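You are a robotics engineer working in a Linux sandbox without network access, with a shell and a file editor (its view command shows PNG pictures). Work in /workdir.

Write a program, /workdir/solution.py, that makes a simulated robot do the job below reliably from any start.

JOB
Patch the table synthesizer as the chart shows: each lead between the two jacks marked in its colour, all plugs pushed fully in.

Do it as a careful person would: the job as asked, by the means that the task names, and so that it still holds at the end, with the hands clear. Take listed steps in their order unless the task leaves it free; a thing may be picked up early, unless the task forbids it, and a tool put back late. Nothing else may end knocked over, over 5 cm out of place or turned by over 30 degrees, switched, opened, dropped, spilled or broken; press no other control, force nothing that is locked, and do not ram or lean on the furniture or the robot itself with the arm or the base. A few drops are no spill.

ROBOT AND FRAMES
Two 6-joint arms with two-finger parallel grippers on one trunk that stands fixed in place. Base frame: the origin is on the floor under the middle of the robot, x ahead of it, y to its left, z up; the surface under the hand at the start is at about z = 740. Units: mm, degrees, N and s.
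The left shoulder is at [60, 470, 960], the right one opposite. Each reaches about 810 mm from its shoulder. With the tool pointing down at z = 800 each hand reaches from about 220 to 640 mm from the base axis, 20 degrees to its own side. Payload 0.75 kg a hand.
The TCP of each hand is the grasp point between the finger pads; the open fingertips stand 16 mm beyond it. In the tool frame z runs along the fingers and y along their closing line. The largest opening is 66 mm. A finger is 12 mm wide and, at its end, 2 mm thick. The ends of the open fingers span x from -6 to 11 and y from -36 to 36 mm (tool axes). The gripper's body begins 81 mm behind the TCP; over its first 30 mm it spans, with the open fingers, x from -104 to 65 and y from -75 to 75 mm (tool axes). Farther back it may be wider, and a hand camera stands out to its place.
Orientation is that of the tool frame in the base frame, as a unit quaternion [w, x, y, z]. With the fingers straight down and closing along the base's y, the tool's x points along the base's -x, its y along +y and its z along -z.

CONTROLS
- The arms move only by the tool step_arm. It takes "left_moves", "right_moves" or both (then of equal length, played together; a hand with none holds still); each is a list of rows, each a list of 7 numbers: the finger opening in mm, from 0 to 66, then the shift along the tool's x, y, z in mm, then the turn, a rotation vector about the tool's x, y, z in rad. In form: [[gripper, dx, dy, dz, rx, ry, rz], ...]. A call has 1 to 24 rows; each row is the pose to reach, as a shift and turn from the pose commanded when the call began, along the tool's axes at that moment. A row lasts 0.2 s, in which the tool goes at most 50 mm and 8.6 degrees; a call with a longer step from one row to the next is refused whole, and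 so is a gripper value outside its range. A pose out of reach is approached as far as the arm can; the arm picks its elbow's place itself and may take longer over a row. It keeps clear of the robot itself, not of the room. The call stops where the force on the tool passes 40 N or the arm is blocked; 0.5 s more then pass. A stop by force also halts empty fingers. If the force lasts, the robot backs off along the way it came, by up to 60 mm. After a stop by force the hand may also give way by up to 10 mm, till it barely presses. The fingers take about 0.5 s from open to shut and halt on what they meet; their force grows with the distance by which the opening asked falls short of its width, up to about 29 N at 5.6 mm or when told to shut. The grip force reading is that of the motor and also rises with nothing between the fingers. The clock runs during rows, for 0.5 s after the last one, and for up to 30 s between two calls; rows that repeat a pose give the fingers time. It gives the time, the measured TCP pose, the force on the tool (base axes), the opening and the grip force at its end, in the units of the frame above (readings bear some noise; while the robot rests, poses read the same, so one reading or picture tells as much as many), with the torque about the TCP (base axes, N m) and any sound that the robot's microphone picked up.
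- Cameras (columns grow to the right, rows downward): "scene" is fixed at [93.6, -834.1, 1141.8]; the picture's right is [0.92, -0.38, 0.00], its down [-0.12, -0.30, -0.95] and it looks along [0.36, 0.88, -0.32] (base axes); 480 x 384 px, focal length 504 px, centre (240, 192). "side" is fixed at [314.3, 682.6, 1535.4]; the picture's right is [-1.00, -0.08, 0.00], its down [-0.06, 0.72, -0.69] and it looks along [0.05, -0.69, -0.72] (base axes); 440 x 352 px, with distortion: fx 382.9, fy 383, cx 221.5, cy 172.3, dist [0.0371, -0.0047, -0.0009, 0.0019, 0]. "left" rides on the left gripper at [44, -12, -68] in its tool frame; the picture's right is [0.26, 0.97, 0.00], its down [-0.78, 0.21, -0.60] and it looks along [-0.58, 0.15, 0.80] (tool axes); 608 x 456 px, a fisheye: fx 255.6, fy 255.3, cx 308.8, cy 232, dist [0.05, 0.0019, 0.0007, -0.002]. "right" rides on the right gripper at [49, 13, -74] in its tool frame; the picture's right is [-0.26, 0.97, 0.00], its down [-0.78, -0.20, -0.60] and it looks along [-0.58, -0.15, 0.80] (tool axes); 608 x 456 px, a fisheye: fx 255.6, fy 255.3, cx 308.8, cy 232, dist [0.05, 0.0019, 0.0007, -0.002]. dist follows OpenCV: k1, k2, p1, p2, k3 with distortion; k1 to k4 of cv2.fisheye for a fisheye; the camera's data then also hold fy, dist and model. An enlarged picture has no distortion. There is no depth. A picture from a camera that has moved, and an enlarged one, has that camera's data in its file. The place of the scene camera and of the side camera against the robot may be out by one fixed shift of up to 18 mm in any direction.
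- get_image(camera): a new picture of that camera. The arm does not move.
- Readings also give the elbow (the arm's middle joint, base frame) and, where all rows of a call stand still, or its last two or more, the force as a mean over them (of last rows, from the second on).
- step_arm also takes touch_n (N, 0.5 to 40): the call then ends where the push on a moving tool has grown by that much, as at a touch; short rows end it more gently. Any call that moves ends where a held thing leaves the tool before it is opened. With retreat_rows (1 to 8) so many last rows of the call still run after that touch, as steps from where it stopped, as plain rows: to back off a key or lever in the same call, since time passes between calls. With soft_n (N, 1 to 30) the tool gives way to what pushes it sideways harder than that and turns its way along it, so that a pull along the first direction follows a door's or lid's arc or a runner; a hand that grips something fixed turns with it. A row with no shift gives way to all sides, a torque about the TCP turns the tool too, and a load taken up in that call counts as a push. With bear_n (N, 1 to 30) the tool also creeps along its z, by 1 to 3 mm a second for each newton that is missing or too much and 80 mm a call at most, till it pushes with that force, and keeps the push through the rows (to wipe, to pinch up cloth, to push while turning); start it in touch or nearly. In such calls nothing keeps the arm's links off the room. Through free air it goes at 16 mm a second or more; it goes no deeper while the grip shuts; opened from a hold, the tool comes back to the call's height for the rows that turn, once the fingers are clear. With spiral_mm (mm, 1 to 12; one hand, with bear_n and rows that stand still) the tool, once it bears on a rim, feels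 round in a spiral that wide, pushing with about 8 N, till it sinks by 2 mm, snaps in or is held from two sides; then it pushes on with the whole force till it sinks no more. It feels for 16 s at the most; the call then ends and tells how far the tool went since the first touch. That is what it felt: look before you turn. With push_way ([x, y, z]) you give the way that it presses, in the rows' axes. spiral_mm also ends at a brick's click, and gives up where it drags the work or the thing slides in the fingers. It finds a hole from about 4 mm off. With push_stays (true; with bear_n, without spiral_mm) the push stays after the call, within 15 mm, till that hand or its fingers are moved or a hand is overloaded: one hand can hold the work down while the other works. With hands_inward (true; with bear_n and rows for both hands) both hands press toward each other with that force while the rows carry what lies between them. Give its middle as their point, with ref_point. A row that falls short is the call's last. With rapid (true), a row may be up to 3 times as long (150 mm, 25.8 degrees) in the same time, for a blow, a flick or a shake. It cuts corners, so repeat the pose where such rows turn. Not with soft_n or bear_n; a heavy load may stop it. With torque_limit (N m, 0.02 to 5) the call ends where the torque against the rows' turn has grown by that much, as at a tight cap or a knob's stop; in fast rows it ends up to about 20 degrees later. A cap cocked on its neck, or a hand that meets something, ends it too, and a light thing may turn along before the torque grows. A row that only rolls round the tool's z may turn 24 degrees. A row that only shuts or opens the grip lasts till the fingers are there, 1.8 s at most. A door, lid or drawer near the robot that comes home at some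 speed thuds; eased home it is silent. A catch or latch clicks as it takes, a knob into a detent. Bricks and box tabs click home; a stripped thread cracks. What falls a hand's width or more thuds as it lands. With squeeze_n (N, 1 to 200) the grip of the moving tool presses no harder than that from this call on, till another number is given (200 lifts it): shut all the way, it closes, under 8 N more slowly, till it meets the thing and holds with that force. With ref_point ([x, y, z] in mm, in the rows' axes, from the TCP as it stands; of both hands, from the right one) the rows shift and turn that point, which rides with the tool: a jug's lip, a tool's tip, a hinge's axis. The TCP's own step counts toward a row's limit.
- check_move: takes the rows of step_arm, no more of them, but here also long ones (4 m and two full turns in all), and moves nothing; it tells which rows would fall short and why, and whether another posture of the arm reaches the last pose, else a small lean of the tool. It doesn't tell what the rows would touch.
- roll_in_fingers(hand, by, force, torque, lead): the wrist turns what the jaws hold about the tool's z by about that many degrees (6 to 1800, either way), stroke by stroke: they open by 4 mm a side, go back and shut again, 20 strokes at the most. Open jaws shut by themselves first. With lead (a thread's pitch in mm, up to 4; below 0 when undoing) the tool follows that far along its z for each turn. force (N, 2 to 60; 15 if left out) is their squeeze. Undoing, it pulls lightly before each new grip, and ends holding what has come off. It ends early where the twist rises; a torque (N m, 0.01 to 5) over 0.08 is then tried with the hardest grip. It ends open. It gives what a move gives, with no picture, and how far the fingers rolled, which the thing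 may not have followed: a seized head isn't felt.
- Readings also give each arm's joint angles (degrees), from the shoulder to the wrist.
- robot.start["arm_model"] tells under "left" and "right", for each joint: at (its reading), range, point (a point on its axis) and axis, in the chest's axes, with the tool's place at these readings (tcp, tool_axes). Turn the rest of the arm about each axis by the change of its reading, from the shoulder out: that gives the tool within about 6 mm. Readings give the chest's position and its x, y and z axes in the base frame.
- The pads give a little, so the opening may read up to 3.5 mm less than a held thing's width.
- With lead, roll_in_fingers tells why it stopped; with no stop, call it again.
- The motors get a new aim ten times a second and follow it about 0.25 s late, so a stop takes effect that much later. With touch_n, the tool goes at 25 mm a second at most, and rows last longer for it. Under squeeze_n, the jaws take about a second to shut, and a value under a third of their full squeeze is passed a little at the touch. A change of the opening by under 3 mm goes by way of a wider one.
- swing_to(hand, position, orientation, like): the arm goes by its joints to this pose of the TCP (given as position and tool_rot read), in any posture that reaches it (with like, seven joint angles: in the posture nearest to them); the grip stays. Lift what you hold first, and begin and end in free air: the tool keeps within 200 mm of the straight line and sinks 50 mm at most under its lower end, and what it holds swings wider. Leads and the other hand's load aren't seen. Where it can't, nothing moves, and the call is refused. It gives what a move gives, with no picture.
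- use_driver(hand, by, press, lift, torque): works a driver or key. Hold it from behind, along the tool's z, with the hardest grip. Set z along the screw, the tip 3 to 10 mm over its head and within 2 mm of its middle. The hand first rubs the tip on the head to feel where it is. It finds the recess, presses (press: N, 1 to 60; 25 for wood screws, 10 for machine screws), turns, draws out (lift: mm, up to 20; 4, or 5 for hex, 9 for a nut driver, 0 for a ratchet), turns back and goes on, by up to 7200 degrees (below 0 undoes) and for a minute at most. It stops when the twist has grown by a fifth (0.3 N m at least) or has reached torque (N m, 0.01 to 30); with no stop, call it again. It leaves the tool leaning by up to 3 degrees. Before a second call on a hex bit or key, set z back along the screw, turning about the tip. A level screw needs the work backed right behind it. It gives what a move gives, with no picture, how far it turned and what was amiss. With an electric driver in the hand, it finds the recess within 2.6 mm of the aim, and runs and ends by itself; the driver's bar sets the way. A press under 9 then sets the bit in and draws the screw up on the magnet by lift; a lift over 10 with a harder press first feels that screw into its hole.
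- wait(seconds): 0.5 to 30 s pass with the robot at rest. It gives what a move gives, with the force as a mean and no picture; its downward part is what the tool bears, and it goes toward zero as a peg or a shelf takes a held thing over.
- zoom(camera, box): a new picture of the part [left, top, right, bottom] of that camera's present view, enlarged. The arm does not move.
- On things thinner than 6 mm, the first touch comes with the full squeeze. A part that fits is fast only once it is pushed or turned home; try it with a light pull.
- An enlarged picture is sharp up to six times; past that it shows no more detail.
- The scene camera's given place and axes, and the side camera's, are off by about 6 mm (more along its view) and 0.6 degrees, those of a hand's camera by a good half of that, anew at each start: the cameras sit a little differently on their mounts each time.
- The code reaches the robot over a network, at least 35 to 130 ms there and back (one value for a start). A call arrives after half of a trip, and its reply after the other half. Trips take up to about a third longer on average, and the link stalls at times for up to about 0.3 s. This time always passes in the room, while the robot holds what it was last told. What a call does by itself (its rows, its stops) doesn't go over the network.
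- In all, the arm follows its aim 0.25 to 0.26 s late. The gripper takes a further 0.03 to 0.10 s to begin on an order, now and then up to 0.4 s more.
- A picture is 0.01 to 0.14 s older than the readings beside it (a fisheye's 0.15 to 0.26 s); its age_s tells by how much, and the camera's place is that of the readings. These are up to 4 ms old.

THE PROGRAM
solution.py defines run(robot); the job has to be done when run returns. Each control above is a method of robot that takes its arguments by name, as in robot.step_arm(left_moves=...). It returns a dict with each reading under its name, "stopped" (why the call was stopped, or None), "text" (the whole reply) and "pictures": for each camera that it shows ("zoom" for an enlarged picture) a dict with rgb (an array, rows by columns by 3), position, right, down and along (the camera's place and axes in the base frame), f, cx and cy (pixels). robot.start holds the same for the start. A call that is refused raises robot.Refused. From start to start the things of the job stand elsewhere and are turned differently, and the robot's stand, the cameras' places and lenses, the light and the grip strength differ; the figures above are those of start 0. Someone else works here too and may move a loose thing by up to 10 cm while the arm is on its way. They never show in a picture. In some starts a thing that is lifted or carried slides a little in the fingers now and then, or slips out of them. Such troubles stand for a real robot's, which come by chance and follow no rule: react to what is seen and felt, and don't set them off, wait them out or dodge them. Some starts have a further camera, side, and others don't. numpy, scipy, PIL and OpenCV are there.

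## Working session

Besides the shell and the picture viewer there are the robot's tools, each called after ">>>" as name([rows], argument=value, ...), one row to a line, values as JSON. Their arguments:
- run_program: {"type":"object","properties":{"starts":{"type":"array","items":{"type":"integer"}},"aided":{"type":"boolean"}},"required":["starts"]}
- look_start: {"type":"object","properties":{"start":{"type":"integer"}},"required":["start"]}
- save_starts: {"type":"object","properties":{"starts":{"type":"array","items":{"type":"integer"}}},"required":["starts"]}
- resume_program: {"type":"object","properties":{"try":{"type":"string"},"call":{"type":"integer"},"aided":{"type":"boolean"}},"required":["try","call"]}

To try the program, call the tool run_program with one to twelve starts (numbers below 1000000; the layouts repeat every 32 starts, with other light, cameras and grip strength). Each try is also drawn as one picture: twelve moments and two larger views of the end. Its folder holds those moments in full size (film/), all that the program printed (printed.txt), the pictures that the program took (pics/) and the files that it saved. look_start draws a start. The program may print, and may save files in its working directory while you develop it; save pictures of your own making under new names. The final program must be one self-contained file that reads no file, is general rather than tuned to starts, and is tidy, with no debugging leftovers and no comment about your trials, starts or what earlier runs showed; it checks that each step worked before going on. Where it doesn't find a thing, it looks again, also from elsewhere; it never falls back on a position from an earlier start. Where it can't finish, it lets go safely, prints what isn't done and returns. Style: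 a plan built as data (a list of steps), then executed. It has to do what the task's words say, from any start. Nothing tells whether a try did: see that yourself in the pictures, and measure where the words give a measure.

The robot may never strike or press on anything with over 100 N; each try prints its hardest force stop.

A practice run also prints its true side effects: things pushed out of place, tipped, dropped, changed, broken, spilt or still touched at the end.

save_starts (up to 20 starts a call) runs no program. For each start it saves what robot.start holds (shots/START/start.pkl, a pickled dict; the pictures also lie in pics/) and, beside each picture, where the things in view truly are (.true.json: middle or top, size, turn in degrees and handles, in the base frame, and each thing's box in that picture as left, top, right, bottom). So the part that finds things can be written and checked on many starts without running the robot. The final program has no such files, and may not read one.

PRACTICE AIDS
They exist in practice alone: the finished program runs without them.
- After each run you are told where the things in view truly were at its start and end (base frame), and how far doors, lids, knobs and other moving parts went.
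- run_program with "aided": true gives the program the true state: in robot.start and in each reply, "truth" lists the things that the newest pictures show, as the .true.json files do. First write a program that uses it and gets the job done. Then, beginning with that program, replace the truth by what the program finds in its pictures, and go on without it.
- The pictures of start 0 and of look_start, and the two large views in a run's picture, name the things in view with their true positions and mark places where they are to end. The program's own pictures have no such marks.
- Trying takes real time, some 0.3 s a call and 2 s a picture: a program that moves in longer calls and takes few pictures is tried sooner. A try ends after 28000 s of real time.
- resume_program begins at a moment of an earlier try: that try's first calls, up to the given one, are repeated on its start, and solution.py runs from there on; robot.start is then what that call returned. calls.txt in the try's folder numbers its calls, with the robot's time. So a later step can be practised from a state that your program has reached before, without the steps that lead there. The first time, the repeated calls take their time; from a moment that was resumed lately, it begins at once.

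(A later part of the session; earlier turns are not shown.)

```bash
cd /workdir; cat src/40_arm.py src/50_hand.py src/60_bench.py
```

```text
# ---------------------------------------------------------------- the arms

JOINTS = [0, 1, 3, 4, 5, 6]
SOFTNESS = np.radians([0.22, 0.22, 0.25, 0.4, 0.4, 0.4]) / 1000  # per N mm


class Linkage:
    """One arm's kinematics in the base frame."""

    def __init__(self, model, chest):
        points = np.array(model["point"])
        upper = points[3] - points[1]
        self.shoulder = np.round(chest) + points[1]
        self.lengths = norm(np.array([upper, points[5] - points[3], model["tcp"] - points[5]]))
        ahead = np.cross(model["axis"][1], UP)
        self.crook = np.arctan2(upper @ ahead, upper[2]) - np.radians(model["at"][1])
        self.limits = np.radians(model["range"])[JOINTS]

    def tool(self, q):
        waist = about_z(-q[0])
        forearm = waist @ about_y(q[1] + q[2])
        axes = forearm @ about_z(-q[3]) @ about_y(q[4]) @ about_z(-q[5])
        links = [waist @ about_y(q[1] + self.crook)[:, 2], forearm[:, 2], axes[:, 2]]
        return Pose(axes, self.shoulder + self.lengths @ links)

    def joints(self, tool):
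        upper, fore, hand = self.lengths
        wrist = tool.p - hand * tool.R[:, 2] - self.shoulder
        bend = np.arccos(np.clip((wrist @ wrist - upper ** 2 - fore ** 2) / (2 * upper * fore), -1, 0.985))
        lean = np.arctan2(np.hypot(*wrist[:2]), wrist[2]) - np.arctan2(fore * np.sin(bend), upper + fore * np.cos(bend))
        waist = np.arctan2(wrist[1], wrist[0])
        m = (about_z(waist) @ about_y(lean + bend)).T @ tool.R
        return np.array([-waist, lean - self.crook, bend + self.crook, -np.arctan2(m[1, 2], m[0, 2]),
                         np.arccos(np.clip(m[2, 2], -1, 1)), -np.arctan2(m[2, 1], -m[2, 0])])

    def lags(self, q):
        """The angles by which the joints rest behind their aims after turning backward, and forward."""
        tool = self.tool(q)
        outreach = norm((tool([0, 0, -0.6 * self.lengths[2]]) - self.shoulder)[:2]) - 330
        return np.radians([[-0.14, -0.93 - 0.0047 * outreach, -0.38, -0.13, -0.2, -0.1],
                           [0.14, 0.81 - 0.0013 * outreach, 0.38, 0.13, 0.2, 0.1]])

    def give(self, q, force):
        """The angles by which the joints give when the fingers push with this force."""
        return SOFTNESS * (force @ slopes_of(lambda angles: self.tool(angles)(HINGE), q, np.full(6, 1e-4)))


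class Calibration:
    """A Kalman filter over the panel's pose and each arm's joint offsets and camera mount."""

    ARM_SPREAD = np.repeat([0.04, 6, 0.008], [6, 3, 3])

    def __init__(self):
        self.state = np.zeros(28)
        self.spread = np.r_[60, 60, 2, 0.2, self.ARM_SPREAD, self.ARM_SPREAD]
        self.covariance = np.diag(self.spread ** 2)

    @staticmethod
    def panel(state):
        return Pose(about_z(state[3]), state[:3])

    def allow_shift(self, distance):
        """Allows for the synthesizer having been pushed about this far."""
        self.covariance = self.covariance + np.diag(np.r_[distance, distance, 0, distance / 300, np.zeros(24)] ** 2)

    def expect(self, measure, noise):
        """The slopes and the covariance of something that depends on the state."""
        slopes = slopes_of(measure, self.state, self.spread * 1e-3)
        covariance = slopes @ self.covariance @ slopes.T
        return slopes, covariance + np.diag(np.square(noise) + 0.005 * np.diag(covariance))

    def learn(self, slopes, before, change, after):
        """Takes in that the thing expected turned out changed by so much, with this covariance."""
        gain = self.covariance @ slopes.T @ np.linalg.inv(before)
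        self.state = self.state + gain @ change
        self.covariance = self.covariance - gain @ (before - after) @ gain.T


def tool_axes(facing, lean=0.0, sway=0.0):
    """Fingers down and the camera looking toward `facing`; a lean points the fingers that way too."""
    axes = about_z(np.radians(facing)) @ turn([np.radians(sway), 0, 0]) @ about_y(-np.radians(lean))
    return axes * [-1, 1, -1]


def placed(axes, point, on_tool=GRIP):
    """The tool's pose that brings a point of the tool to a point of the room."""
    return Pose(axes, point - axes @ on_tool)


def raised(pose, height):
    return pose.shifted(UP * max(height - pose(GRIP)[2], 0))


class Hand:
    """One arm with its gripper and camera. Poses are true ones, in the panel's frame."""

    def __init__(self, robot, name, calibration):
        self.robot, self.name, self.calibration = robot, name, calibration
        self.side = 1 if name == "left" else -1
        first = 4 if name == "left" else 16
        self.offsets, self.mount_error = slice(first, first + 6), slice(first + 6, first + 12)
        self.linkage = Linkage(robot.start["arm_model"][name], robot.start["chest position"])
        self.note(robot.start)
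        self.aim, self.opening, self.heard = self.reading, 66.0, set()
        self.lens = View(robot.start["pictures"][name])
        self.told_mount = self.reading.inverse() @ self.lens.told

    def __str__(self):
        return self.name

    def note(self, reply):
        self.reply = reply
        axes = Rotation.from_quat(np.roll(reply[self.name + "_tool_rot"], -1)).as_matrix()
        self.reading = Pose(axes, reply[self.name + "_position"])
        self.angles = self.linkage.joints(self.reading)
        self.gap = reply[self.name + "_finger_gap"]

    def holds_plug(self):
        return self.opening == 0 and 9 < self.gap < 12.8

    def tool_at(self, angles, state):
        return Calibration.panel(state).inverse() @ self.linkage.tool(angles + state[self.offsets])

    def mount_at(self, state):
        return self.told_mount.nudged(state[self.mount_error])

    @property
    def pose(self):
        return self.tool_at(self.angles, self.calibration.state)

    @property
    def mount(self):
        return self.mount_at(self.calibration.state)

    def angles_for(self, pose):
        state = self.calibration.state
        return self.linkage.joints(Calibration.panel(state) @ pose) - state[self.offsets]

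    def strain(self, pose):
        """A cost for the arm's posture at this pose; infinite where it is out of reach."""
        q = self.angles_for(pose)
        low, high = self.linkage.limits.T
        ease = np.degrees(min(3 * min(*(q - low), *(high - q)) - 0.1, q[2] - 0.42, q[4] - 0.25, 1.6 - abs(q[3])))
        return max(12 - ease, 0) ** 2 / 25 if ease > 0 else np.inf

    def way_through(self, goals, pace):
        """Joint angles along straight lines through the goals, one set for each row."""
        way, here = [], self.angles
        for goal in goals:
            there = self.angles_for(goal)
            start, end = self.linkage.tool(here).p, self.linkage.tool(there).p
            turns = [self.linkage.tool(q).R for q in np.linspace(here, there, 5)]
            swing = sum(norm(turn_vector(a.T @ b)) for a, b in zip(turns, turns[1:]))
            count = int(max(norm(end - start) / pace, swing / 0.135)) + 1
            for part in np.arange(1, count) / count:
                axes = self.linkage.tool(here + (there - here) * part).R
                angles = self.linkage.joints(Pose(axes, start + (end - start) * part))
                way.append(np.clip(angles, *(self.linkage.limits + [0.02, -0.02]).T))
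            way.append(there)
            here = there
        return way

    def move(self, *goals, opening=None, pace=42, rest=0, push=None, **options):
        """Goes through the goals, aiming each joint ahead by its lag. Tells whether it got there unhindered.

        Moves that may end in touch with something give the force with which to push on it.
        """
        self.opening = self.opening if opening is None else opening
        force = Calibration.panel(self.calibration.state).R @ (np.zeros(3) if push is None else push)
        aims, last, trend = [self.aim], self.angles, np.full(6, 0.5)
        for angles in self.way_through(goals, pace):
            trend, last = np.clip(trend + (angles - last) / 0.003, 0, 1), angles
            backward, forward = self.linkage.lags(angles)
            aim = self.linkage.tool(angles + backward + trend * (forward - backward) + self.linkage.give(angles, force))
            previous, twist = aims[-1], aims[-1].twist_to(aim)
            count = int(max(norm(twist[:3]) / 49, norm(twist[3:]) / 0.148)) + 1
            aims += [previous.nudged(twist * (i + 1) / count) for i in range(count)]
        unhindered = self.play(aims[1:] + aims[-1:] * rest or aims, options)
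        trusted = [1, trend[1] > 0.9, 1, 1, 1, 1]
        miss = self.linkage.tool(last).twist_to(self.linkage.tool(last + (self.angles - last) * trusted))
        if unhindered and goals and push is None and norm(miss[:3]) < 15:
            self.aim = self.aim.nudged(0.4 * miss)
        return unhindered

    def play(self, aims, options):
        while aims:
            steps = [self.aim.inverse() @ aim for aim in aims[:20]]
            rows = [[float(v) for v in (self.opening, *step.p, *turn_vector(step.R))] for step in steps]
            self.note(self.robot.step_arm(**{self.name + "_moves": rows}, **options))
            self.aim, aims = aims[len(rows) - 1], aims[len(rows):]
            self.heard |= {sound for sound in ("snap", "pop") if sound in self.reply["text"]}
            if self.reply["stopped"] or "out of reach" in self.reply["text"]:
                self.aim = self.reading
                return False
        return True

    def picture(self, around=None, size=180):
        """A picture from the hand's camera, enlarged round a point if one is given."""
        self.lens.pose = self.pose @ self.mount
        if around is None:
            return View(self.robot.get_image(camera=self.name)["pictures"][self.name], self.lens.pose)
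        limit = np.array(self.lens.rgb.shape[1::-1]) - size
        corner = np.clip(self.lens.project(around) - np.divide(size, 2), 0, limit)
        box = [int(v) for v in (*corner, *(corner + size))]
        return View(self.robot.zoom(camera=self.name, box=box)["pictures"]["zoom"], self.lens.pose)

    def hidden(self, view):
        """The pixels of a picture just taken that show the fingers or the lens's rim."""
        mask = finger_mask(view, view.pose @ self.mount.inverse(), self.gap)
        return mask | ~view.shows(np.stack(np.indices(mask.shape)[::-1], -1))

    def take_bearings(self, view, jacks, shifts):
        """Corrects the view's pose and the calibration by these jacks. Tells whether it could.

        Of the distances by which the synthesizer may have shifted, it takes the least that suits the picture.
        """
        def expectation(shift):
            self.calibration.covariance = known
            self.calibration.allow_shift(shift)
            return self.calibration.expect(lambda state: guess.twist_to(self.tool_at(self.angles, state) @ self.mount_at(state)),
                                           [0.7, 0.7, 1.2, 0.003, 0.003, 0.003])

        guess, known = view.pose, self.calibration.covariance
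        seen = identify_jacks(view, expectation(max(shifts))[1], jacks)
        for shift in shifts if seen else ():
            (rough, points, bearings), (slopes, before) = seen, expectation(shift)
            pose, after, _ = fit_camera(rough, guess, np.linalg.inv(before), points, bearings, 0.001, 8)
            change, misfits = guess.twist_to(pose), norm(bearings - bearing_model(pose, points)[0])
            if np.quantile(misfits, 0.3, method="lower") < 0.003 and change @ np.linalg.solve(before, change) < 14 + shift:
                self.calibration.learn(slopes, before, change, after)
                view.pose = pose
                return True
        self.calibration.covariance = known
        return False

    def sight_fingertips(self):
        """How clearly the fingertips' outline shows, and where the point between them lies in the camera's axes."""
        view, mount = self.picture(self.pose(GRIP), 220), self.mount
        view.pose = mount
        grey = cv2.GaussianBlur(cv2.cvtColor(view.rgb, cv2.COLOR_RGB2GRAY).astype(np.float32), (0, 0), 1)
        field = -np.minimum(grey / (0.7 * np.percentile(grey, 90)), 1)
        points = np.concatenate([np.linspace(*edge, 14)[1:-1] for edge in FINGER_EDGES]) + [0, self.gap / 2, 0]
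        runs = np.repeat(FINGER_EDGES[:, 1] - FINGER_EDGES[:, 0], 12, 0)
        points, runs = np.r_[points, points * [1, -1, 1]], np.r_[runs, runs * [-1, 1, -1]]
        pairs = np.stack([points, points + unit(np.cross(points - mount.p, runs))], 1)
        shifts = np.mgrid[-8:9:1.3, -8:9:1.3, -21:22:3].reshape(3, -1).T @ mount.R.T
        best = shifts[np.argmax(contrast(field, view.project(pairs[::2] + shifts[:, None, None]), 1.2))]
        shift = fit_outline(lambda by: view.project(pairs + by), field, best, [3, 3, 3], (2, 1, 1, 0.5))
        return contrast(field, view.project(pairs + shift), 0.4), mount.inverse()(GRIP + shift)

    def learn_mount(self, grip):
        """Takes in where the camera sees the point between the fingertips."""
        slopes, before = self.calibration.expect(lambda state: self.mount_at(state).inverse()(GRIP), np.full(3, 0.25))
        self.calibration.learn(slopes, before, grip - self.mount.inverse()(GRIP), np.zeros((3, 3)))


# ---------------------------------------------------------------- choosing poses

SLANT = 40  # the angle between the fingers and a plug that is ready to go in
SLANTS = (25, 50)  # the range of that angle that will do
BEHIND = 4  # how far the middle of a held plug is to lie behind the hinge
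AJAR = 21  # the opening with which the fingers go round a plug
OVERHEAD = 150  # above the loops of the seated leads
CARRYING = 120  # the height at which a plug is carried over the panel
HANGING = 270  # the height at which a lead hangs free of the table
SPAN = 225  # how far from a cheek a plug can sit while the other one stays on the table


def held_at(slant):
    axis = np.array([np.sin(np.radians(slant)), 0, np.cos(np.radians(slant))])
    return Plug(HINGE - BEHIND * axis, axis)


def upright(held, facing, point):
    """The tool's pose that stands the held plug upright with its tip at this point."""
    axes = tool_axes(facing, slant_of(held))
    return placed(turn(np.cross(axes @ held.axis, -UP)) @ axes, point, held.at(PIN))


def seated_in(jack):
    return Plug(JACKS[jack] + BODY * UP, -UP)


def hindrance(ends, jack):
    """How much a lead between these two jacks is in the way of a hand that reaches over it for a third."""
    xs, ys, _ = JACKS[sorted(ends, reverse=True)].T
    distance = JACKS[jack, 0] - np.interp(JACKS[jack, 1], ys, xs, np.inf, np.inf)
    return (1 + (JACKS[jack, 1] in ys)) * np.exp(-distance / 40) if distance > -8 else 0


def cheapest(options):
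    """Of (cost, choice) pairs, the one of least cost; (inf, None) where none will do."""
    return min([(np.inf, None), *options], key=lambda option: option[0])


class Bench:
    """What stands where, and which poses of a hand keep clear of it."""

    def __init__(self):
        self.chart = CHART_STAND
        self.seated = {}  # jack: colour
        self.loose = {}  # colour: plugs, as last seen
        self.veer = 0  # degrees by which to change the usual approach to a jack

    def crowding(self, hand, poses, gap, but=None):
        """How badly the hand would be hemmed in at each of these poses."""
        balls = hand_balls(gap, hand.mount)
        points = np.array([pose(balls[:, :3]) for pose in poses])
        margins = balls[:, 3] + np.clip((8 - balls[:, 2]) / 5, -2, 8)
        clearance = np.min([points[..., 2] - TABLE, outside(self.chart.inverse()(points), CHART_BOX),
                            *(outside(points, box) for box in CASE)], 0)
        cost = np.max(np.maximum(margins - clearance, 0), 1) ** 2
        rods = [(knob, UP, 5, 11, 0.5) for knob in KNOBS]
        rods += [(plug.at(-9), plug.axis, 18, RADIUS, 0.15) for plugs in self.loose.values() for plug in plugs
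                 if but is None or norm(plug.middle - but.middle) > 9]
        rods += [(JACKS[jack], UP, *shape) for jack in self.seated if but is None or norm(seated_in(jack).middle - but.middle) > 9
                 for shape in ((23, RADIUS + 1, 0.5), (36, 3, 0.1), (65, 6, 0.005))]
        for foot, way, length, radius, weight in rods:
            if norm(foot - points[:, 0]).min() < 150:
                offsets = points - foot
                distance = norm(offsets - np.clip(offsets @ way, 0, length)[..., None] * way) - radius
                cost += weight * np.max(np.maximum(np.maximum(margins, 3) - distance, 0), 1) ** 2
        return cost

    def best_of(self, hand, options, gap, but=None):
        """Of (cost, pose, choice) triples, the cost and choice of the best one within reach."""
        options = [(cost + hand.strain(pose), pose, choice) for cost, pose, choice in options]
        options = [option for option in options if np.isfinite(option[0])]
        crowding = self.crowding(hand, [option[1] for option in options], gap, but) if options else []
        return cheapest((cost + more, choice) for (cost, _, choice), more in zip(options, crowding))

    @staticmethod
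    def roughly(hand, point, facing, lean, on_tool=GRIP):
        """An easy pose that brings a point of the tool to this point, turned about as asked; None if there is none."""
        options = [((turned ** 2 + 2 * leaned ** 2 + 2 * sway ** 2) / 300,
                    placed(tool_axes(facing + turned, lean + leaned, sway), np.array(point, float), on_tool))
                   for turned in (-50, -20, 0, 20, 50) for leaned in (-24, -12, 0, 12, 24, 40) for sway in (-24, -12, 0, 12, 24)]
        return cheapest((cost + hand.strain(pose), pose) for cost, pose in options)[1]

    def grasp(self, hand, plug):
        """The cost and the pose of the best grip on a plug, with its pin on the camera's side."""
        tips = np.array([(x, y, 16) for x in (-1.5, 8.2) for y in (-8, 8)])
        options = []
        for tilt in range(0, 66, 8):
            for way in np.linspace(0, 360, 1 + tilt // 2, endpoint=False):
                fingers = heading(way) * np.sin(np.radians(tilt)) - UP * np.cos(np.radians(tilt))
                slant, across = angle_between(fingers, plug.axis), unit(np.cross(fingers, plug.axis))
                if not SLANT - 6 < slant < (115 if tilt < 50 else SLANTS[1]):
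                    continue
                axes = np.column_stack([np.cross(across, fingers), across, fingers])
                roll = abs(hand.angles_for(Pose(axes, plug.middle))[5] - hand.angles[5])
                for skewed, aside in ((0, 0), (0, -2.5), (0, 2.5), (-0.17, 0), (0.17, 0)):
                    pose = placed(axes @ about_z(skewed), plug.middle + aside * across, held_at(slant).middle)
                    ground = min(ground_under(plug.middle), plug.middle[2] - RADIUS)
                    back = max(ground + 0.5 - pose(tips)[:, 2].min(), 0) / -fingers[2]
                    cost = (tilt / 22) ** 2 + back ** 2 + abs(aside) / 6 + 10 * abs(skewed) + 2.5 * (slant > SLANT + 6)
                    pose = pose.shifted(-back * fingers)
                    if back < 3.5:
                        options.append((cost + roll / 2, pose, pose))
        return self.best_of(hand, options, AJAR, plug)

    def facing(self, hand, held, jack, anchor=None):
        """The cost and the facing with which the hand best seats the held plug in this jack."""
        def cost(facing):
            behind = 0 if anchor is None else max(angle_between(heading(facing), JACKS[anchor] - JACKS[jack]) - 100, 0)
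            return ((facing + (15 + self.veer) * hand.side) / 50) ** 2 + (behind / 50) ** 2

        bottom = JACKS[jack] - (PIN - BODY) * UP
        return self.best_of(hand, [(cost(facing), upright(held, facing, bottom), facing)
                                   for facing in range(-120, 121, 6)], AJAR - 3, seated_in(jack))

    def ledge(self, hand, anchor):
        """The best place on the synthesizer's edge for turning the held plug, and the facing there."""
        places = [([FRONT, y, 0], 0) for y in range(-126, 127, 14)]
        places += [([x, FLANK * hand.side, CASE[1, 1, 2]], -90 * hand.side) for x in range(-48, 113, 16)]
        options = []
        for edge, facing in places:
            cost = norm(hand.pose.p - edge) / 30
            cost += sum(3 * (norm(JACKS[jack] - edge - 25 * heading(facing)) < 20) for jack in self.seated)
            if anchor is not None:
                cost += max(norm(JACKS[anchor] - edge) - 180, 0) / 8
            pose = placed(tool_axes(facing, 20), edge - 14 * heading(facing) - 25 * UP)
            options.append((cost, pose, (np.array(edge), facing)))
        return self.best_of(hand, options, 12)[1]

    def resting_place(self, hand, anchor):
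        """A pose in which the hand can lay the held plug on the table."""
        places = [(0, [x, (FLANK + 60) * hand.side, TABLE + 25]) for x in (0, 50)]
        places += [(15, [FRONT - 35, y, TABLE + 25]) for y in range(-150, 151, 50)]
        options = []
        for cost, place in places:
            if anchor is not None:
                cost += abs(norm(JACKS[anchor] - place) - 170) / 8
            pose = placed(tool_axes(0, 10), place)
            options.append((cost, pose, pose))
        return self.best_of(hand, options, AJAR)[1]
```

```bash
cd /workdir; cat src/70_job.py | head -330
```

```text
# ---------------------------------------------------------------- the job

# Looks over the table: the x and y looked at, facing, lean and distance; y and facing count toward the hand's side.
LOOKS = [(50, 275, 90, 0, 230), (20, 195, -90, 20, 230), (-85, 90, 0, 20, 230), (50, 70, 0, 12, 270),
         (-100, 200, -40, 5, 230), (170, 170, -30, 10, 280), (50, 420, 90, 0, 260)]
OVERVIEWS = [(-10, 20, -10, 20, 290), (-30, 120, -10, 10, 320), (30, -60, -20, 30, 320), (-90, 0, 0, 5, 300)]
POSTURES = [(-80, 30, 0, 20, 210), (0, 60, -60, 5, 200), (-10, 30, -25, 42, 150), (0, 70, 40, 15, 190)]
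INSPECTIONS = [(0, 70, 0, 20, 330), (0, 70, -20, 50, 330), (0, 70, -50, 25, 300), (0, 70, 30, 25, 300)]
PLAY = 1.9  # how far short of home a plug that is home may seem to stand
SHIFTS = (0.5, 1.5, 5, 15, 50)  # how far the synthesizer may have been pushed, the likeliest first
# Tries at seating a plug: the side from which it comes, which changes in case it trapped a lead, and the pushes (down, aside).
SEATINGS = [(180, [(10, 0), (15, 0)]), (55, [(10, 0), (15, 0)]), (-55, [(10, 0), (15, 3), (15, -3), (21, 0)])]


class Setback(Exception):
    """A step did not work out."""


class Job:
    def __init__(self, robot):
        self.calibration, self.bench = Calibration(), Bench()
        self.calibration.state[:3] = 450, 0, 740 - TABLE
        self.hands = [Hand(robot, name, self.calibration) for name in ("left", "right")]
        self.active, self.parked = self.hands[0], set()
        self.patches = {}  # colour: its two jacks
        self.whereabouts = {}  # colour: about where a loose plug is to be expected
        self.sureness = {}  # colour: how much that spot looked like a plug
        self.crossings = set()

    # ------------------------------------------------------------ getting about

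    def travel(self, hand, *goals, height=OVERHEAD, **options):
        """Goes up to this height, across, and down through the goals."""
        near = norm((hand.pose.p - goals[0].p)[:2]) < 40 and abs(hand.angles_for(goals[0])[5] - hand.angles[5]) < 1.5
        if not hand.move(*([] if near else [raised(hand.pose, height), raised(goals[0], height)]), *goals, rest=1, **options):
            raise Setback(f"the {hand.name} hand was stopped on its way")

    def park(self, hand):
        if hand not in self.parked:
            aside = Pose(tool_axes(10 * hand.side), [340, 450 * hand.side, 990])
            self.travel(hand, Calibration.panel(self.calibration.state).inverse() @ aside)
            self.parked.add(hand)

    def use(self, hand):
        """Makes room for this hand."""
        self.park(self.other(hand))
        self.parked.discard(hand)
        self.active = hand

    def other(self, hand):
        return self.hands[hand is self.hands[0]]

    def look(self, hand, x, y, facing, lean, distance, z=0, **options):
        """A picture of a place; y and the facing count toward the hand's own side."""
        eye = hand.mount.p + distance * unit([-0.13, 0, 1])
        pose = self.bench.roughly(hand, (x, y * hand.side, z), facing * hand.side, lean, eye)
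        if pose is not None:
            self.use(hand)
            self.travel(hand, pose, **options)
        return hand.picture()

    # ------------------------------------------------------------ finding things

    def take_bearings(self, hand, view, shifts=SHIFTS[:2]):
        return hand.take_bearings(view, np.delete(JACKS, list(self.bench.seated), 0), shifts)

    def find_panel(self, hand, **options):
        """Looks for the jacks wherever they may have got to and, if too few of them show, near where they were."""
        for shifts in (SHIFTS, SHIFTS[:3]):
            for look in OVERVIEWS:
                if self.take_bearings(hand, self.look(hand, *look, **options), shifts):
                    return
        raise Setback("the synthesizer's jacks are not to be seen")

    def calibrate(self, hand):
        """Measures the arm's errors against the panel, and the camera's place against the fingertips."""
        self.find_panel(hand, opening=50)
        sightings = [hand.sight_fingertips() for look in POSTURES if self.take_bearings(hand, self.look(hand, *look, height=0))]
        clarity, grip = max(sightings, key=lambda sighting: sighting[0], default=(0, None))
        if len(sightings) < 3 or clarity < 0.35:
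            raise Setback(f"the {hand.name} hand could not be measured against the panel")
        hand.learn_mount(grip)

    def survey(self, hand):
        """Notes which leads lie on this hand's side, and which lie on top of others."""
        self.look(hand, 50, 320, 90, 0, 330, TABLE, opening=66, height=0)
        for x in (-45, 145):
            view = hand.picture(np.array([x, 300 * hand.side, TABLE]), 230)
            fields = colour_fields(view, hand.hidden(view), darkness=0.7)
            self.crossings |= crossings(fields)
            for colour, field in fields.items():
                for score, spot, _ in spot_plugs(view, field, lambda point: self.may_be_plug(view, point))[:1]:
                    if score > self.sureness.get(colour, 0):
                        self.sureness[colour], self.whereabouts[colour] = score, spot

    def read_chart(self):
        readings = []
        for hand in (self.active, self.other(self.active)):
            for aside, distance in ((0, 430), (20, 390), (-70, 480)):
                x, y, z = self.bench.chart.p
                self.look(hand, x, y * hand.side + aside, -10, 60, distance, z + 10, opening=66)
                view = hand.picture(self.bench.chart.p, np.array([300, 200]))
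                chart = locate_chart(view, self.bench.chart)
                if chart is not None:
                    self.bench.chart = chart
                    readings.append(ink_misfits(view, chart, hand.hidden(view)))
                    self.patches = patches_from(np.ma.masked_invalid(readings).mean(0).filled(1))
                if self.patches:
                    return
        raise Setback("the chart could not be read")

    def may_be_plug(self, view, spot):
        """Whether a loose plug could lie at this spot, with nothing else on the line of sight to it."""
        others = [*(KNOBS + 7 * UP), *self.bench.chart(CHART_MARKS), *(JACKS[jack] + z * UP for jack in self.bench.seated for z in (7, 20))]
        return (-230 < spot[0] < 320 and abs(spot[1]) < 520
                and norm(np.cross(others - spot, unit(spot - view.pose.p))).min() > 8)

    def close_up(self, hand, spot, colour):
        """The plugs of this colour in an enlarged picture of a spot, the picture and its field. Notes their neighbours too."""
        distance = norm(spot - hand.pose(hand.mount.p))
        view = hand.picture(spot, int(np.clip(80 * hand.lens.focal[0] / distance, 70, 200)))
        fields = colour_fields(view, hand.hidden(view))
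        found = {name: find_plugs(view, field, lambda point: self.may_be_plug(view, point)) for name, field in fields.items()}
        self.bench.loose = {name: [plug for plug in plugs if plug.support > 0.55] for name, plugs in found.items()}
        return found[colour], view, fields[colour]

    def search(self, colour):
        """A hand and a loose plug of this colour that it can take; None if no look shows one."""
        def distance(point, hand, look):
            return norm(point[:2] * [1, hand.side] - look[:2])

        expected, anchor, options = self.whereabouts.get(colour, np.zeros(3))[:2], self.anchor(colour), []
        looks = [pair for pair in itertools.product(self.hands, LOOKS) if anchor is None or distance(JACKS[anchor], *pair) < 260]
        for count, (hand, look) in enumerate(sorted(looks, key=lambda pair: distance(expected, *pair))):
            view = self.look(hand, *look, opening=66)
            if look[1] < FLANK:
                self.take_bearings(hand, view)
            field = colour_fields(view, hand.hidden(view), [colour])[colour]
            spots = spot_plugs(view, field, lambda point: self.may_be_plug(view, point))
            seen = []
            for _, spot, _ in sorted(spots, key=lambda find: norm(find[1][:2] - expected) / 600 - find[0])[:4]:
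                if any(norm(np.cross(spot - plug.middle, unit(spot - view.pose.p))) < 15 for plug in seen):
                    continue
                for plug in self.close_up(hand, spot, colour)[0]:
                    if plug.support > 0.55:
                        seen.append(plug)
                        options += [(self.bench.grasp(taker, plug)[0] + 150 * (1 - plug.support) ** 2
                                     + 10 * (self.jack_for(taker, colour) is None) + (taker is not hand), (taker, plug))
                                    for taker in self.hands]
                if sum(plug.support > 0.7 for plug in seen) >= len(self.open_jacks(colour)):
                    break
            cost, choice = cheapest(options)
            if cost < 22 + 7 * count and (anchor is None or cost < 50):
                self.whereabouts[colour] = choice[1].middle
                return choice
        return None

    def open_jacks(self, colour):
        return [jack for jack in self.patches[colour] if jack not in self.bench.seated]

    def anchor(self, colour):
        """The jack that holds this lead's other plug, if any."""
        return next((jack for jack in self.patches.get(colour, ()) if jack in self.bench.seated), None)

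    def effort(self, hand, jack, held=None):
        """The cost of seating a plug in this jack, should it slip a little the worse way."""
        return self.bench.facing(hand, held_at((slant_of(held) if held else SLANT) - 2), jack)[0]

    def jack_for(self, hand, colour, held=None):
        """The open jack of this colour that suits the hand best; None if the other hand had better do it."""
        jacks = self.open_jacks(colour)
        rival = min(self.effort(self.other(hand), jack) for jack in jacks)
        if len(jacks) == 2:
            jacks = [jack for jack in jacks if FLANK - JACKS[jack, 1] * hand.side < SPAN or rival > 25]
        options = [(self.effort(hand, jack, held), jack) for jack in jacks]
        return cheapest((cost - JACKS[jack] @ [0.13, 0.1 * hand.side, 0], jack) for cost, jack in options if cost < rival + 25)[1]

    def landing(self, hand, colour, jack):
        """A free place beside the synthesizer for the second plug of a lead whose first goes into this jack."""
        others = [spot for other, spot in self.whereabouts.items() if other != colour and self.open_jacks(other)]
        places = [np.array([x, (FLANK + 60) * hand.side, TABLE]) for x in range(-10, 71, 10)]
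        return min(places, key=lambda place: abs(place[0] - JACKS[jack, 0]) / 3
                   + sum(max(75 - norm(place - spot), 0) for spot in others))

    # ------------------------------------------------------------ handling plugs

    def sight(self, hand, plug, colour):
        """The plug as a new, enlarged picture shows it; None if it is not there."""
        found, view, field = self.close_up(hand, plug.middle, colour)
        seen = cheapest((norm(near.middle - plug.middle) - 40 * near.support, near) for near in found)[1]
        return plug_by_edges(view, field, [plug, seen or plug]) if colour == "black" else seen

    def approach(self, hand, plug, colour):
        """Brings the open fingers just short of the plug. Gives the pose that grips it and the plug as seen from there."""
        self.use(hand)
        for count in range(5):
            pose = self.bench.grasp(hand, plug)[1]
            if pose is None:
                break
            standoff = pose.shifted(-32 * pose.R[:, 2])
            if norm(standoff.p - hand.pose.p) < 12 and np.abs(hand.angles_for(standoff) - hand.angles).max() < 0.4:
                return pose, plug
            self.travel(hand, standoff.shifted(25 * UP), standoff, opening=32)
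            before, plug = plug, self.sight(hand, plug, colour)
            if plug is None:
                raise Setback("the plug is not where it was seen")
            if count and norm(plug.middle - before.middle) < 3 and angle_between(plug.axis, before.axis) < 8:
                return pose.shifted(plug.middle - before.middle), plug
        raise Setback("the plug is out of reach")

    def straddle(self, hand, pose):
        hand.move(pose, pace=8, push=0 * UP)
        if norm(hand.pose(GRIP) - pose(GRIP)) > 1.5:
            hand.move(pose, pace=8, push=np.clip(pose(GRIP) - hand.pose(GRIP), -2, 2))

    def pick(self, hand, plug, colour):
        """Grips the plug and lifts it. Gives the angle at which it lies in the fingers."""
        pose, plug = self.approach(hand, plug, colour)
        hand.move(pose.shifted(-18 * pose.R[:, 2]), opening=AJAR, pace=12)
        self.straddle(hand, pose)
        for _ in range(2 if plug.axis[2] < -0.3 else 0):  # a plug on its tip slides when the hand meets its lead
            now = self.sight(hand, plug, colour) or plug
            ray = now.middle - hand.pose(hand.mount.p)
            slide = now.middle - plug.middle - ray * (now.middle - plug.middle)[2] / ray[2]
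            if not 2.5 < norm(slide) < 25:
                break
            pose, plug = pose.shifted(slide), Plug(plug.middle + slide, plug.axis)
            self.straddle(hand, pose)
        self.bench.loose.clear()
        self.grip(hand)
        if plug.axis[2] < -0.85 and ground_under(plug.middle) == 0:
            self.draw_up(hand)
        else:
            hand.move(hand.pose.shifted(25 * UP - 10 * pose.R[:, 2]), pace=20)
        self.check_grip(hand)
        return angle_between(pose.R[:, 2], plug.axis)

    def pull_out(self, hand, jack, proud=0.0):
        """Draws out the plug that stands in this jack, so many mm short of home. Gives how it lies in the fingers."""
        facing = self.bench.facing(hand, held_at(SLANT), jack)[1]
        if facing is None:
            raise Setback("the jack is out of reach")
        pose = upright(held_at(SLANT), facing, JACKS[jack] + (BODY - PIN + proud) * UP)
        standoff = pose.shifted(-35 * pose.R[:, 2])
        self.use(hand)
        self.travel(hand, pose.shifted(-100 * pose.R[:, 2]), standoff, opening=AJAR)
        self.check_bearings(hand, standoff)
        self.straddle(hand, pose)
        self.grip(hand)
        self.bench.seated.pop(jack, None)
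        self.draw_up(hand)
        return self.held_plug(hand, held_at(SLANT))

    def draw_up(self, hand):
        """Pulls the held plug out of a jack, in short steps since it jams unless the pull is straight."""
        start, heard, force, height = hand.pose, set(hand.heard), 2, 0
        self.calibration.allow_shift(1)
        while height < PIN - BODY:
            if force > 24:
                raise Setback("the plug is stuck")
            hand.move(start.shifted((height + 6) * UP), pace=3, push=force * UP, squeeze_n=200)
            self.check_grip(hand)
            before, height = height, hand.pose(GRIP)[2] - start(GRIP)[2]
            force += 4 * (height < before + 2)
        hand.move(start.shifted(40 * UP), pace=15)
        hand.heard = heard

    def grip(self, hand):
        hand.move(opening=0, squeeze_n=200)
        self.check_grip(hand)

    def check_grip(self, hand):
        if not hand.holds_plug():
            raise Setback(f"the fingers stand {hand.gap} mm apart, which is not a plug")

    def carry(self, hand, pose, anchor=None):
        """Takes the held plug to this pose. It keeps the anchor ahead of the fingers, lest the lead wind round them."""
        goals = [raised(pose, CARRYING), pose]
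        if anchor is not None:
            start, end = (np.array([hand.pose(GRIP), pose(GRIP)]) - JACKS[anchor]) * [1, 1, 0]
            gate = goals[0].shifted(50 * np.cross(UP, pose.R[:, 1]) - end)
            if (start @ pose.R[:, 1]) * (end @ pose.R[:, 1]) < 0 and np.isfinite(hand.strain(gate)):
                goals.insert(0, gate)
        self.travel(hand, *goals, height=CARRYING, pace=32)
        self.check_grip(hand)
        self.check_bearings(hand, pose)

    def hang_out(self, hand, x, y):
        """Lifts the lead by the held plug till it hangs free, and lands its other plug at this place."""
        here = hand.pose(GRIP)
        places = [(*here[:2], HANGING), (x, y, HANGING), (x, y, CARRYING + 10)]
        if here[1] * hand.side < FLANK - 100:
            places[:1] = [(*here[:2], CARRYING), (FRONT - 40, here[1], HANGING), (FRONT - 40, y, HANGING)]
        poses = [self.bench.roughly(hand, place, -20 * hand.side, SLANT) for place in places]
        for pose in poses:
            if pose is not None and not hand.move(pose, pace=30):
                raise Setback("the lead could not be lifted")

    def turn_plug(self, hand, anchor):
        """Loosens the grip and wipes the plug's tail over the synthesizer's edge, so that its pin swings down."""
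        ledge = self.bench.ledge(hand, anchor)
        if ledge is None:
            raise Setback("the synthesizer's edge is out of reach")
        edge, facing = ledge

        def at(x, z):
            return placed(tool_axes(facing, 20), edge + x * heading(facing) + z * UP)

        self.carry(hand, at(-13, 100))
        hand.move(at(-13, 35), pace=32)
        hand.move(at(-12, 12), squeeze_n=4, rest=1)
        hand.move(at(-11, -3), at(-9, -12), at(-7, -21), at(-4.5, -22), pace=6, push=0 * UP)
        hand.move(at(-16, -20), squeeze_n=200, pace=6)
        hand.move(at(-20, 50))

    def make_ready(self, hand, held, anchor):
        """Turns the held plug till it points the way to go in. Gives how it then lies in the fingers."""
        for _ in range(2):
            if slant_of(held) > SLANTS[1]:
                self.turn_plug(hand, anchor)
                held = self.held_plug(hand, held_at(SLANT))
        self.check_slant(held)
        return held

    def check_slant(self, held):
        if not SLANTS[0] - 5 < slant_of(held) < SLANTS[1] + 6:
            raise Setback("the plug lies askew in the fingers")

    def check_bearings(self, hand, pose):
        """Makes sure that the hand is at this pose, even if the synthesizer has been moved."""
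```

```bash
cd /workdir; cat src/70_job.py | tail -n +331; cat src/80_run.py; cat dev/mk.sh; cat dev/f4.py; cat dev/dbg.py
```

```text
        if not self.take_bearings(hand, hand.picture()):
            self.find_panel(hand)
            self.travel(hand, pose)

    def held_plug(self, hand, expected):
        """How the plug lies in the fingers. Where the picture is unclear, what was expected counts for more."""
        self.check_grip(hand)
        view = hand.picture(hand.pose(HINGE), 170)
        held = find_held_plug(view, hand.mount, expected, 10)
        if held.support < 0.5:
            same, turned = find_held_plug(view, hand.mount, expected, 2), find_held_plug(view, hand.mount, held_at(70), 25)
            held = cheapest([(-held.support, held), (-same.support - 0.04, same), (0.08 - turned.support, turned)])[1]
        if held.support < 0.3:
            raise Setback("no plug shows between the fingers")
        return held

    def ease_in(self, hand, held, facing, mouth):
        """Sets the pin on a jack's mouth and presses lightly. Tells whether it sank in."""
        hand.move(upright(held, facing, mouth + 3 * UP), pace=3)
        tip, force, drag = np.zeros(3), 2, 0
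        while force < 8 and drag < 9:
            push = np.r_[-np.clip(1.5 * tip[:2], -2.5, 2.5), -force - drag]
            hand.move(upright(held, facing, mouth + (min(tip[2], 0) - 1) * UP), pace=3, push=push)
            tip = hand.pose(held.at(PIN)) - mouth
            if tip[2] < -2.5:
                return True
            if tip[2] > 0.8:  # a lead bears the hand up
                drag += 1.5
            else:
                force *= 1.37
        return False

    def enter(self, hand, held, jack, anchor, side=180):
        """Brings the pin into this jack from one side. Gives the pose of the hand in which the plug would be home."""
        facing = self.bench.facing(hand, held, jack, anchor)[1]
        if facing is None:
            raise Setback("the jack is out of reach")
        before = upright(held, facing, JACKS[jack] + 18 * heading(facing + side) + 32 * UP)
        self.carry(hand, before, anchor)
        for offset in [0, 0] + [heading(angle) for angle in (0, 120, 240)]:
            hand.move(before, upright(held, facing, JACKS[jack] + 8 * UP), pace=15, rest=1)
            self.take_bearings(hand, hand.picture())
            held = self.held_plug(hand, held)
            self.check_slant(held)
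            if self.ease_in(hand, held, facing, JACKS[jack] + offset):
                return upright(held, facing, JACKS[jack] + offset + (BODY - PIN) * UP)
            hand.move(hand.pose.shifted(15 * UP), pace=15, push=0 * UP)
            self.calibration.allow_shift(0.7)
        raise Setback("the pin would not enter its jack")

    def seat(self, hand, held, jack, colour):
        """Pushes the held plug into this jack till it snaps home, and lets go."""
        for side, pushes in SEATINGS:
            hand.heard.discard("snap")
            home = self.enter(hand, held, jack, self.anchor(colour), side)
            for force, wiggle in pushes:
                hand.move(home, pace=3, push=np.array([wiggle, -wiggle * hand.side, -force]))
                if "snap" in hand.heard:
                    self.bench.seated[jack] = colour
                    self.let_go(hand)
                    return
            self.draw_up(hand)
            hand.move(raised(hand.pose, CARRYING), pace=25)
            held = self.held_plug(hand, held)
        raise Setback("the plug would not snap home")

    def let_go(self, hand):
        hand.move(hand.pose, push=0 * UP)
        hand.move(opening=AJAR)
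        back = hand.pose.shifted(-90 * hand.pose.R[:, 2])
        hand.move(back, back.shifted(30 * UP), pace=25)

    def hand_over(self, hand, held, colour):
        """Stands the plug loosely in a free jack, from which the other hand takes it."""
        taker, anchor = self.other(hand), self.anchor(colour)
        near = JACKS[self.open_jacks(colour)].mean(0) if anchor is not None else [FRONT, 60 * hand.side, 0]
        leads = [ends for other, ends in self.patches.items() if not self.open_jacks(other)]
        jack = cheapest((self.effort(hand, jack, held) + self.effort(taker, jack) + norm(JACKS[jack] - near) / 30
                         + 30 * sum(hindrance(ends, jack) for ends in leads), jack)
                        for jack in range(len(JACKS)) if jack not in self.bench.seated)[1]
        if jack is None:
            raise Setback("no free jack is within reach of both hands")
        if anchor is None:
            self.hang_out(hand, FRONT - 30, JACKS[jack, 1] + 100 * hand.side)
        home = self.enter(hand, held, jack, anchor)
        for force in (1, 4, 7):
            hand.move(home.shifted(4 * UP), pace=3, push=-force * UP)
            proud = hand.pose(GRIP)[2] - home(GRIP)[2]
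            if proud < 8:
                break
        self.let_go(hand)
        self.whereabouts[colour] = JACKS[jack]
        return taker, self.pull_out(taker, jack, np.clip(proud, 0, 5))

    def hand_for(self, jack):
        return min(self.hands, key=lambda hand: self.effort(hand, jack) - hand.side * JACKS[jack, 1] / 5)

    def take(self, colour):
        """Takes a loose plug of this lead or, failing that, its seated one. Gives the hand and how the plug lies in it."""
        anchor, found = self.anchor(colour), self.search(colour)
        if found is None and anchor is None:
            raise Setback("no loose plug was found within reach")
        if found is None:
            hand = self.hand_for(anchor)
            return hand, self.pull_out(hand, anchor)
        hand, plug = found
        held = held_at(self.pick(hand, plug, colour))
        if slant_of(held) <= SLANTS[1]:
            held = self.held_plug(hand, held)
        return hand, self.make_ready(hand, held, anchor)

    def plug_in(self, colour):
        """Seats a plug of this lead."""
        hand, held = self.take(colour)
        if self.jack_for(hand, colour, held) is None:
            hand, held = self.hand_over(hand, held, colour)
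        jack = self.jack_for(hand, colour, held)
        if jack is None:
            raise Setback("the jack is out of reach")
        if self.anchor(colour) is None:
            self.whereabouts[colour] = self.landing(hand, colour, jack)
            self.hang_out(hand, *self.whereabouts[colour][:2])
            held = self.make_ready(hand, self.held_plug(hand, held), None)
        self.seat(hand, held, jack, colour)

    # ------------------------------------------------------------ the steps of the plan

    def patch(self, colour):
        """Seats both plugs of this lead."""
        for _ in range(3):
            if self.open_jacks(colour):
                self.plug_in(colour)
            if any("pop" in hand.heard for hand in self.hands):
                self.inspect()
        if self.open_jacks(colour):
            raise Setback("one end is still loose")

    def heights_of_plugs(self, hand, jacks):
        """How far short of home the plugs in these jacks stand; infinite for those that are gone."""
        steps, fits = np.arange(-1.5, 12, 0.25), []
        for look in INSPECTIONS:
            if self.take_bearings(hand, self.look(hand, *look, opening=66)):
                view = hand.picture(np.array([0, look[1] * hand.side, BODY]), 200)
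                self.take_bearings(hand, view)
                fields = colour_fields(view, hand.hidden(view))
                fits.append([standing_in(view, fields[self.bench.seated[jack]], jack, steps) for jack in jacks])
                fit = np.linalg.norm(np.maximum(fits, 0), axis=0) - 0.01 * np.abs(steps)
                heights = np.where(fit.max(1) > 0.23, steps[fit.argmax(1)], np.inf)
                if len(fits) > 1 and heights.max() < PLAY and fit.max(1).min() > 0.3:
                    break
        if not fits:
            raise Setback("the plugs could not be inspected")
        return heights

    def inspect(self):
        """Strikes off the plugs that have come out, and seats anew those that stand proud."""
        heights = {}
        for hand in (self.active, self.other(self.active)):
            hand.heard.clear()
            jacks = [jack for jack in self.bench.seated if JACKS[jack, 1] * hand.side > 0]
            if jacks:
                heights.update(zip(jacks, self.heights_of_plugs(hand, jacks)))
        for jack, height in heights.items():
            if height > PLAY:
                colour, hand = self.bench.seated.pop(jack), self.hand_for(jack)
                self.whereabouts[colour] = JACKS[jack]
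                if np.isfinite(height):
                    self.seat(hand, self.pull_out(hand, jack, height), jack, colour)

    def recover(self, colour):
        """Frees the working hand: lays down a plug that it holds and turns out of any lead that holds it."""
        hand = self.active
        with contextlib.suppress(Setback):
            self.check_grip(hand)
            self.draw_up(hand)
            pose = self.bench.resting_place(hand, self.anchor(colour))
            if pose is not None and hand.move(raised(hand.pose, CARRYING), raised(pose, CARRYING), pace=32):
                hand.move(pose, pace=15, push=0 * UP)
        if hand.opening == 0:
            self.let_go(hand)
        clear = self.bench.roughly(hand, raised(hand.pose, OVERHEAD)(GRIP), -(15 + self.bench.veer) * hand.side, 10)
        if clear is not None:
            hand.move(raised(hand.pose, CARRYING))
            hand.move(clear)

    def order(self):
        """The colours: leads that lie on top before those below, and far jacks before the leads in front of them."""
        harm = {(first, then): 9 * ((first, then) in self.crossings)
                + sum(hindrance(self.patches[first], jack) for jack in self.patches[then])
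                for first, then in itertools.permutations(self.patches, 2)}
        return min(itertools.permutations(self.patches), key=lambda order: sum(map(harm.get, itertools.combinations(order, 2))))


# ---------------------------------------------------------------- the plan

VEERS = (0, 0, 45, -45)  # one for each try at a step
ROUNDS = 3
TIME_LIMIT = 2400  # seconds after which no further try begins


def execute(robot, job, plan):
    """Carries out the steps, each a function and its arguments. Tells whether all of them worked."""
    worked = []
    for step, *arguments in plan:
        for job.bench.veer in VEERS:
            if job.active.reply["clock"] > TIME_LIMIT and step != job.park:
                return False
            try:
                worked.append(step(*arguments))
                break
            except (Setback, robot.Refused) as setback:
                print(step.__name__, *arguments, "-", setback)
                with contextlib.suppress(robot.Refused):
                    job.recover(arguments[0] if step == job.patch else None)
    return len(worked) == len(plan)


def run(robot):
    job = Job(robot)
    preparation = [(step, hand) for hand in job.hands for step in (job.calibrate, job.survey)] + [(job.read_chart,)]
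    if execute(robot, job, preparation):
        patching = [(job.patch, colour) for colour in job.order()] + [(job.inspect,)]
        for _ in range(ROUNDS):
            if any(job.open_jacks(colour) for colour in COLOURS):
                execute(robot, job, patching)
    execute(robot, job, [(job.park, hand) for hand in job.hands])
    undone = [colour for colour in COLOURS if not job.patches or job.open_jacks(colour)]
    print("Not patched: " + ", ".join(undone) if undone else "All leads are patched.")
#!/bin/sh
cd /workdir; cat src/[0-8]*.py dev/dbg.py "$@" > solution.py && python3 -m py_compile solution.py
TIME_LIMIT=1500

# ---------------- development helpers
import pickle, time, sys, traceback
np.set_printoptions(precision=2,suppress=True,linewidth=200)
SNAPS=[];LOG=open('log.txt','w');T0=time.time();STATE={'clock':0,'n':0}
def log(*a): print('[%d %.1f %d]'%(STATE['n'],STATE['clock'],time.time()-T0),*a,file=LOG,flush=True)
class Spy:
    def __init__(s,r): s._r=r;s.start=r.start;s.Refused=r.Refused;STATE['robot']=s
    def __getattr__(s,k):
        def f(**kw):
            r=getattr(s._r,k)(**kw);STATE['n']+=1;STATE['clock']=r.get('clock',STATE['clock'])
            if 'truth' in r: STATE['truth']=r['truth']
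            ex=[l for l in r['text'].split('\n') if not l.startswith(('clock','left_','right_','chest','left joints','right joints'))]
            if ex and k not in('zoom','get_image'): log('   TEXT',' | '.join(ex))
            return r
        return f
_move=Hand.move
def move(s,*g,**kw):
    ok=_move(s,*g,**kw);e=g[-1].twist_to(s.pose) if g else np.zeros(6)
    log(s.name[0],'move',s.pose(GRIP).round(1),'err',e[:3].round(1),np.degrees(e[3:]).round(1),'F',s.reply[s.name+'_wrist_force'],'gap',s.gap,s.reply[s.name+'_finger_force'],'strain %.1f'%s.strain(s.pose),kw or '')
    return ok
Hand.move=move
_pic=Hand.picture
def picture(s,*a,**kw):
    v=_pic(s,*a,**kw);v.n=STATE['n'];v.hand=s.name;v.gap=s.gap;v.tool=s.pose;v.mount=s.mount;v.tag=STATE.get('tag');v.by=sys._getframe(1).f_code.co_name;SNAPS.append(v);return v
Hand.picture=picture
_tb=Hand.take_bearings
def take_bearings(s,v,j,sh):
    g=v.pose;ok=_tb(s,v,j,sh);e=g.twist_to(v.pose);st=s.calibration.state
    log(s.name[0],'bearings',ok,e[:3].round(1),np.degrees(e[3:]),sh,'panel',st[:3].round(1),np.degrees(st[3]).round(2));return ok
Hand.take_bearings=take_bearings
def watch(cal,X,size,cam='scene'):
    r=STATE['robot'];v=View(r.start['pictures'][cam]);X=cal.panel(cal.state)(X);u=v.project(X);h=size/2*v.focal[0]/norm(X-v.pose.p)
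    H,W=v.rgb.shape[:2]
    try: r.zoom(camera=cam,box=[int(x) for x in (max(0,u[0]-h*1.25),max(0,u[1]-h),min(W,u[0]+h*1.25),min(H,u[1]+h))])
    except r.Refused as e: log('refused',e)
def dump():
    def plain(x): return (x.R,x.p) if isinstance(x,Pose) else x
    pickle.dump([{k:plain(x) for k,x in v.__dict__.items() if k not in('hsv','fields')} for v in SNAPS],open('snaps.pkl','wb'))
def fmt(x):
    if isinstance(x,Plug): return 'Plug(%s %s th%.0f s%.2f)'%(x.middle.round(1),x.axis,slant_of(x),x.support)
    if isinstance(x,Hand): return x.name[0]
    if isinstance(x,Pose): return 'Pose(%s z%s)'%(x.p.round(),x.R[:,2])
    if isinstance(x,(list,tuple)): return '['+', '.join(map(fmt,x))+']'
    if isinstance(x,View) or isinstance(x,np.ndarray) and x.size>50: return ''
    if isinstance(x,float): return '%.1f'%x
    return str(x)
def trace(cls,*names,enter=False):
    for n in names:
        def w(f,n=n):
            def g(s,*a,**k):
                if enter: log('>>',n,fmt(a))
                t=time.process_time();r=f(s,*a,**k);log('<<',n,fmt(a),'->',fmt(r),'cpu %.2f'%(time.process_time()-t));return r
            return g
        setattr(cls,n,w(getattr(cls,n)))
trace(Job,'plug_in','search','pick','turn_plug','seat','hand_over','pull_out','hang_out','recover','find_panel','inspect',enter=True)
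trace(Job,'close_up','draw_up','held_plug','ease_in','heights_of_plugs','order','sight');trace(Bench,'grasp','ledge');trace(Hand,'sight_fingertips')
def dump():
    def plain(x): return (x.R,x.p) if isinstance(x,Pose) else x
    with open('snaps.pkl','ab') as f:
        for v in SNAPS:
            d={k:plain(x) for k,x in v.__dict__.items()};d['rgb']=cv2.imencode('.jpg',v.rgb,[1,97,cv2.IMWRITE_JPEG_SAMPLING_FACTOR,cv2.IMWRITE_JPEG_SAMPLING_FACTOR_444])[1];pickle.dump(d,f)
    SNAPS.clear()

CALLS=open('calls.pkl','wb')
_play=Hand.play
def play(s,aims,options):
    q0=s.angles;ok=_play(s,aims,options)
    pickle.dump(dict(n=STATE['n'],hand=s.name,q0=q0,q=s.angles,aims=np.array([s.linkage.joints(a) for a in aims]),options=options,opening=s.opening,tag=STATE.get('tag'),by=sys._getframe(3).f_code.co_name,
        reply={k:v for k,v in s.reply.items() if k not in('pictures','truth')}),CALLS);CALLS.flush();return ok
Hand.play=play

def wrap(n,before=None,after=None):
    f=getattr(Job,n)
    def g(s,*a,**k):
        if before: before(s,*a)
        r=f(s,*a,**k)
        if after: after(s,*a)
        return r
    g.__name__=n;setattr(Job,n,g)
def _w(s,*a):
    if WATCH: watch(s.calibration,[0,0,0],520)
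    dump()
wrap('plug_in',lambda s,c:STATE.update(tag=c),_w);wrap('recover',_w);wrap('inspect',lambda s:STATE.update(tag='inspect'),_w)
wrap('order',lambda s:log(s.whereabouts,s.sureness,s.crossings))
import builtins
def print(*a,**k):
    builtins.print(*([] if k else [STATE['n']]),*a,**k)
    if not k and '-' in a: log('SETBACK',*a)
_run=run
def run(robot):
    try: _run(Spy(robot))
    except Exception: log(traceback.format_exc());print('EXC')
    dump()
WATCH=1
```

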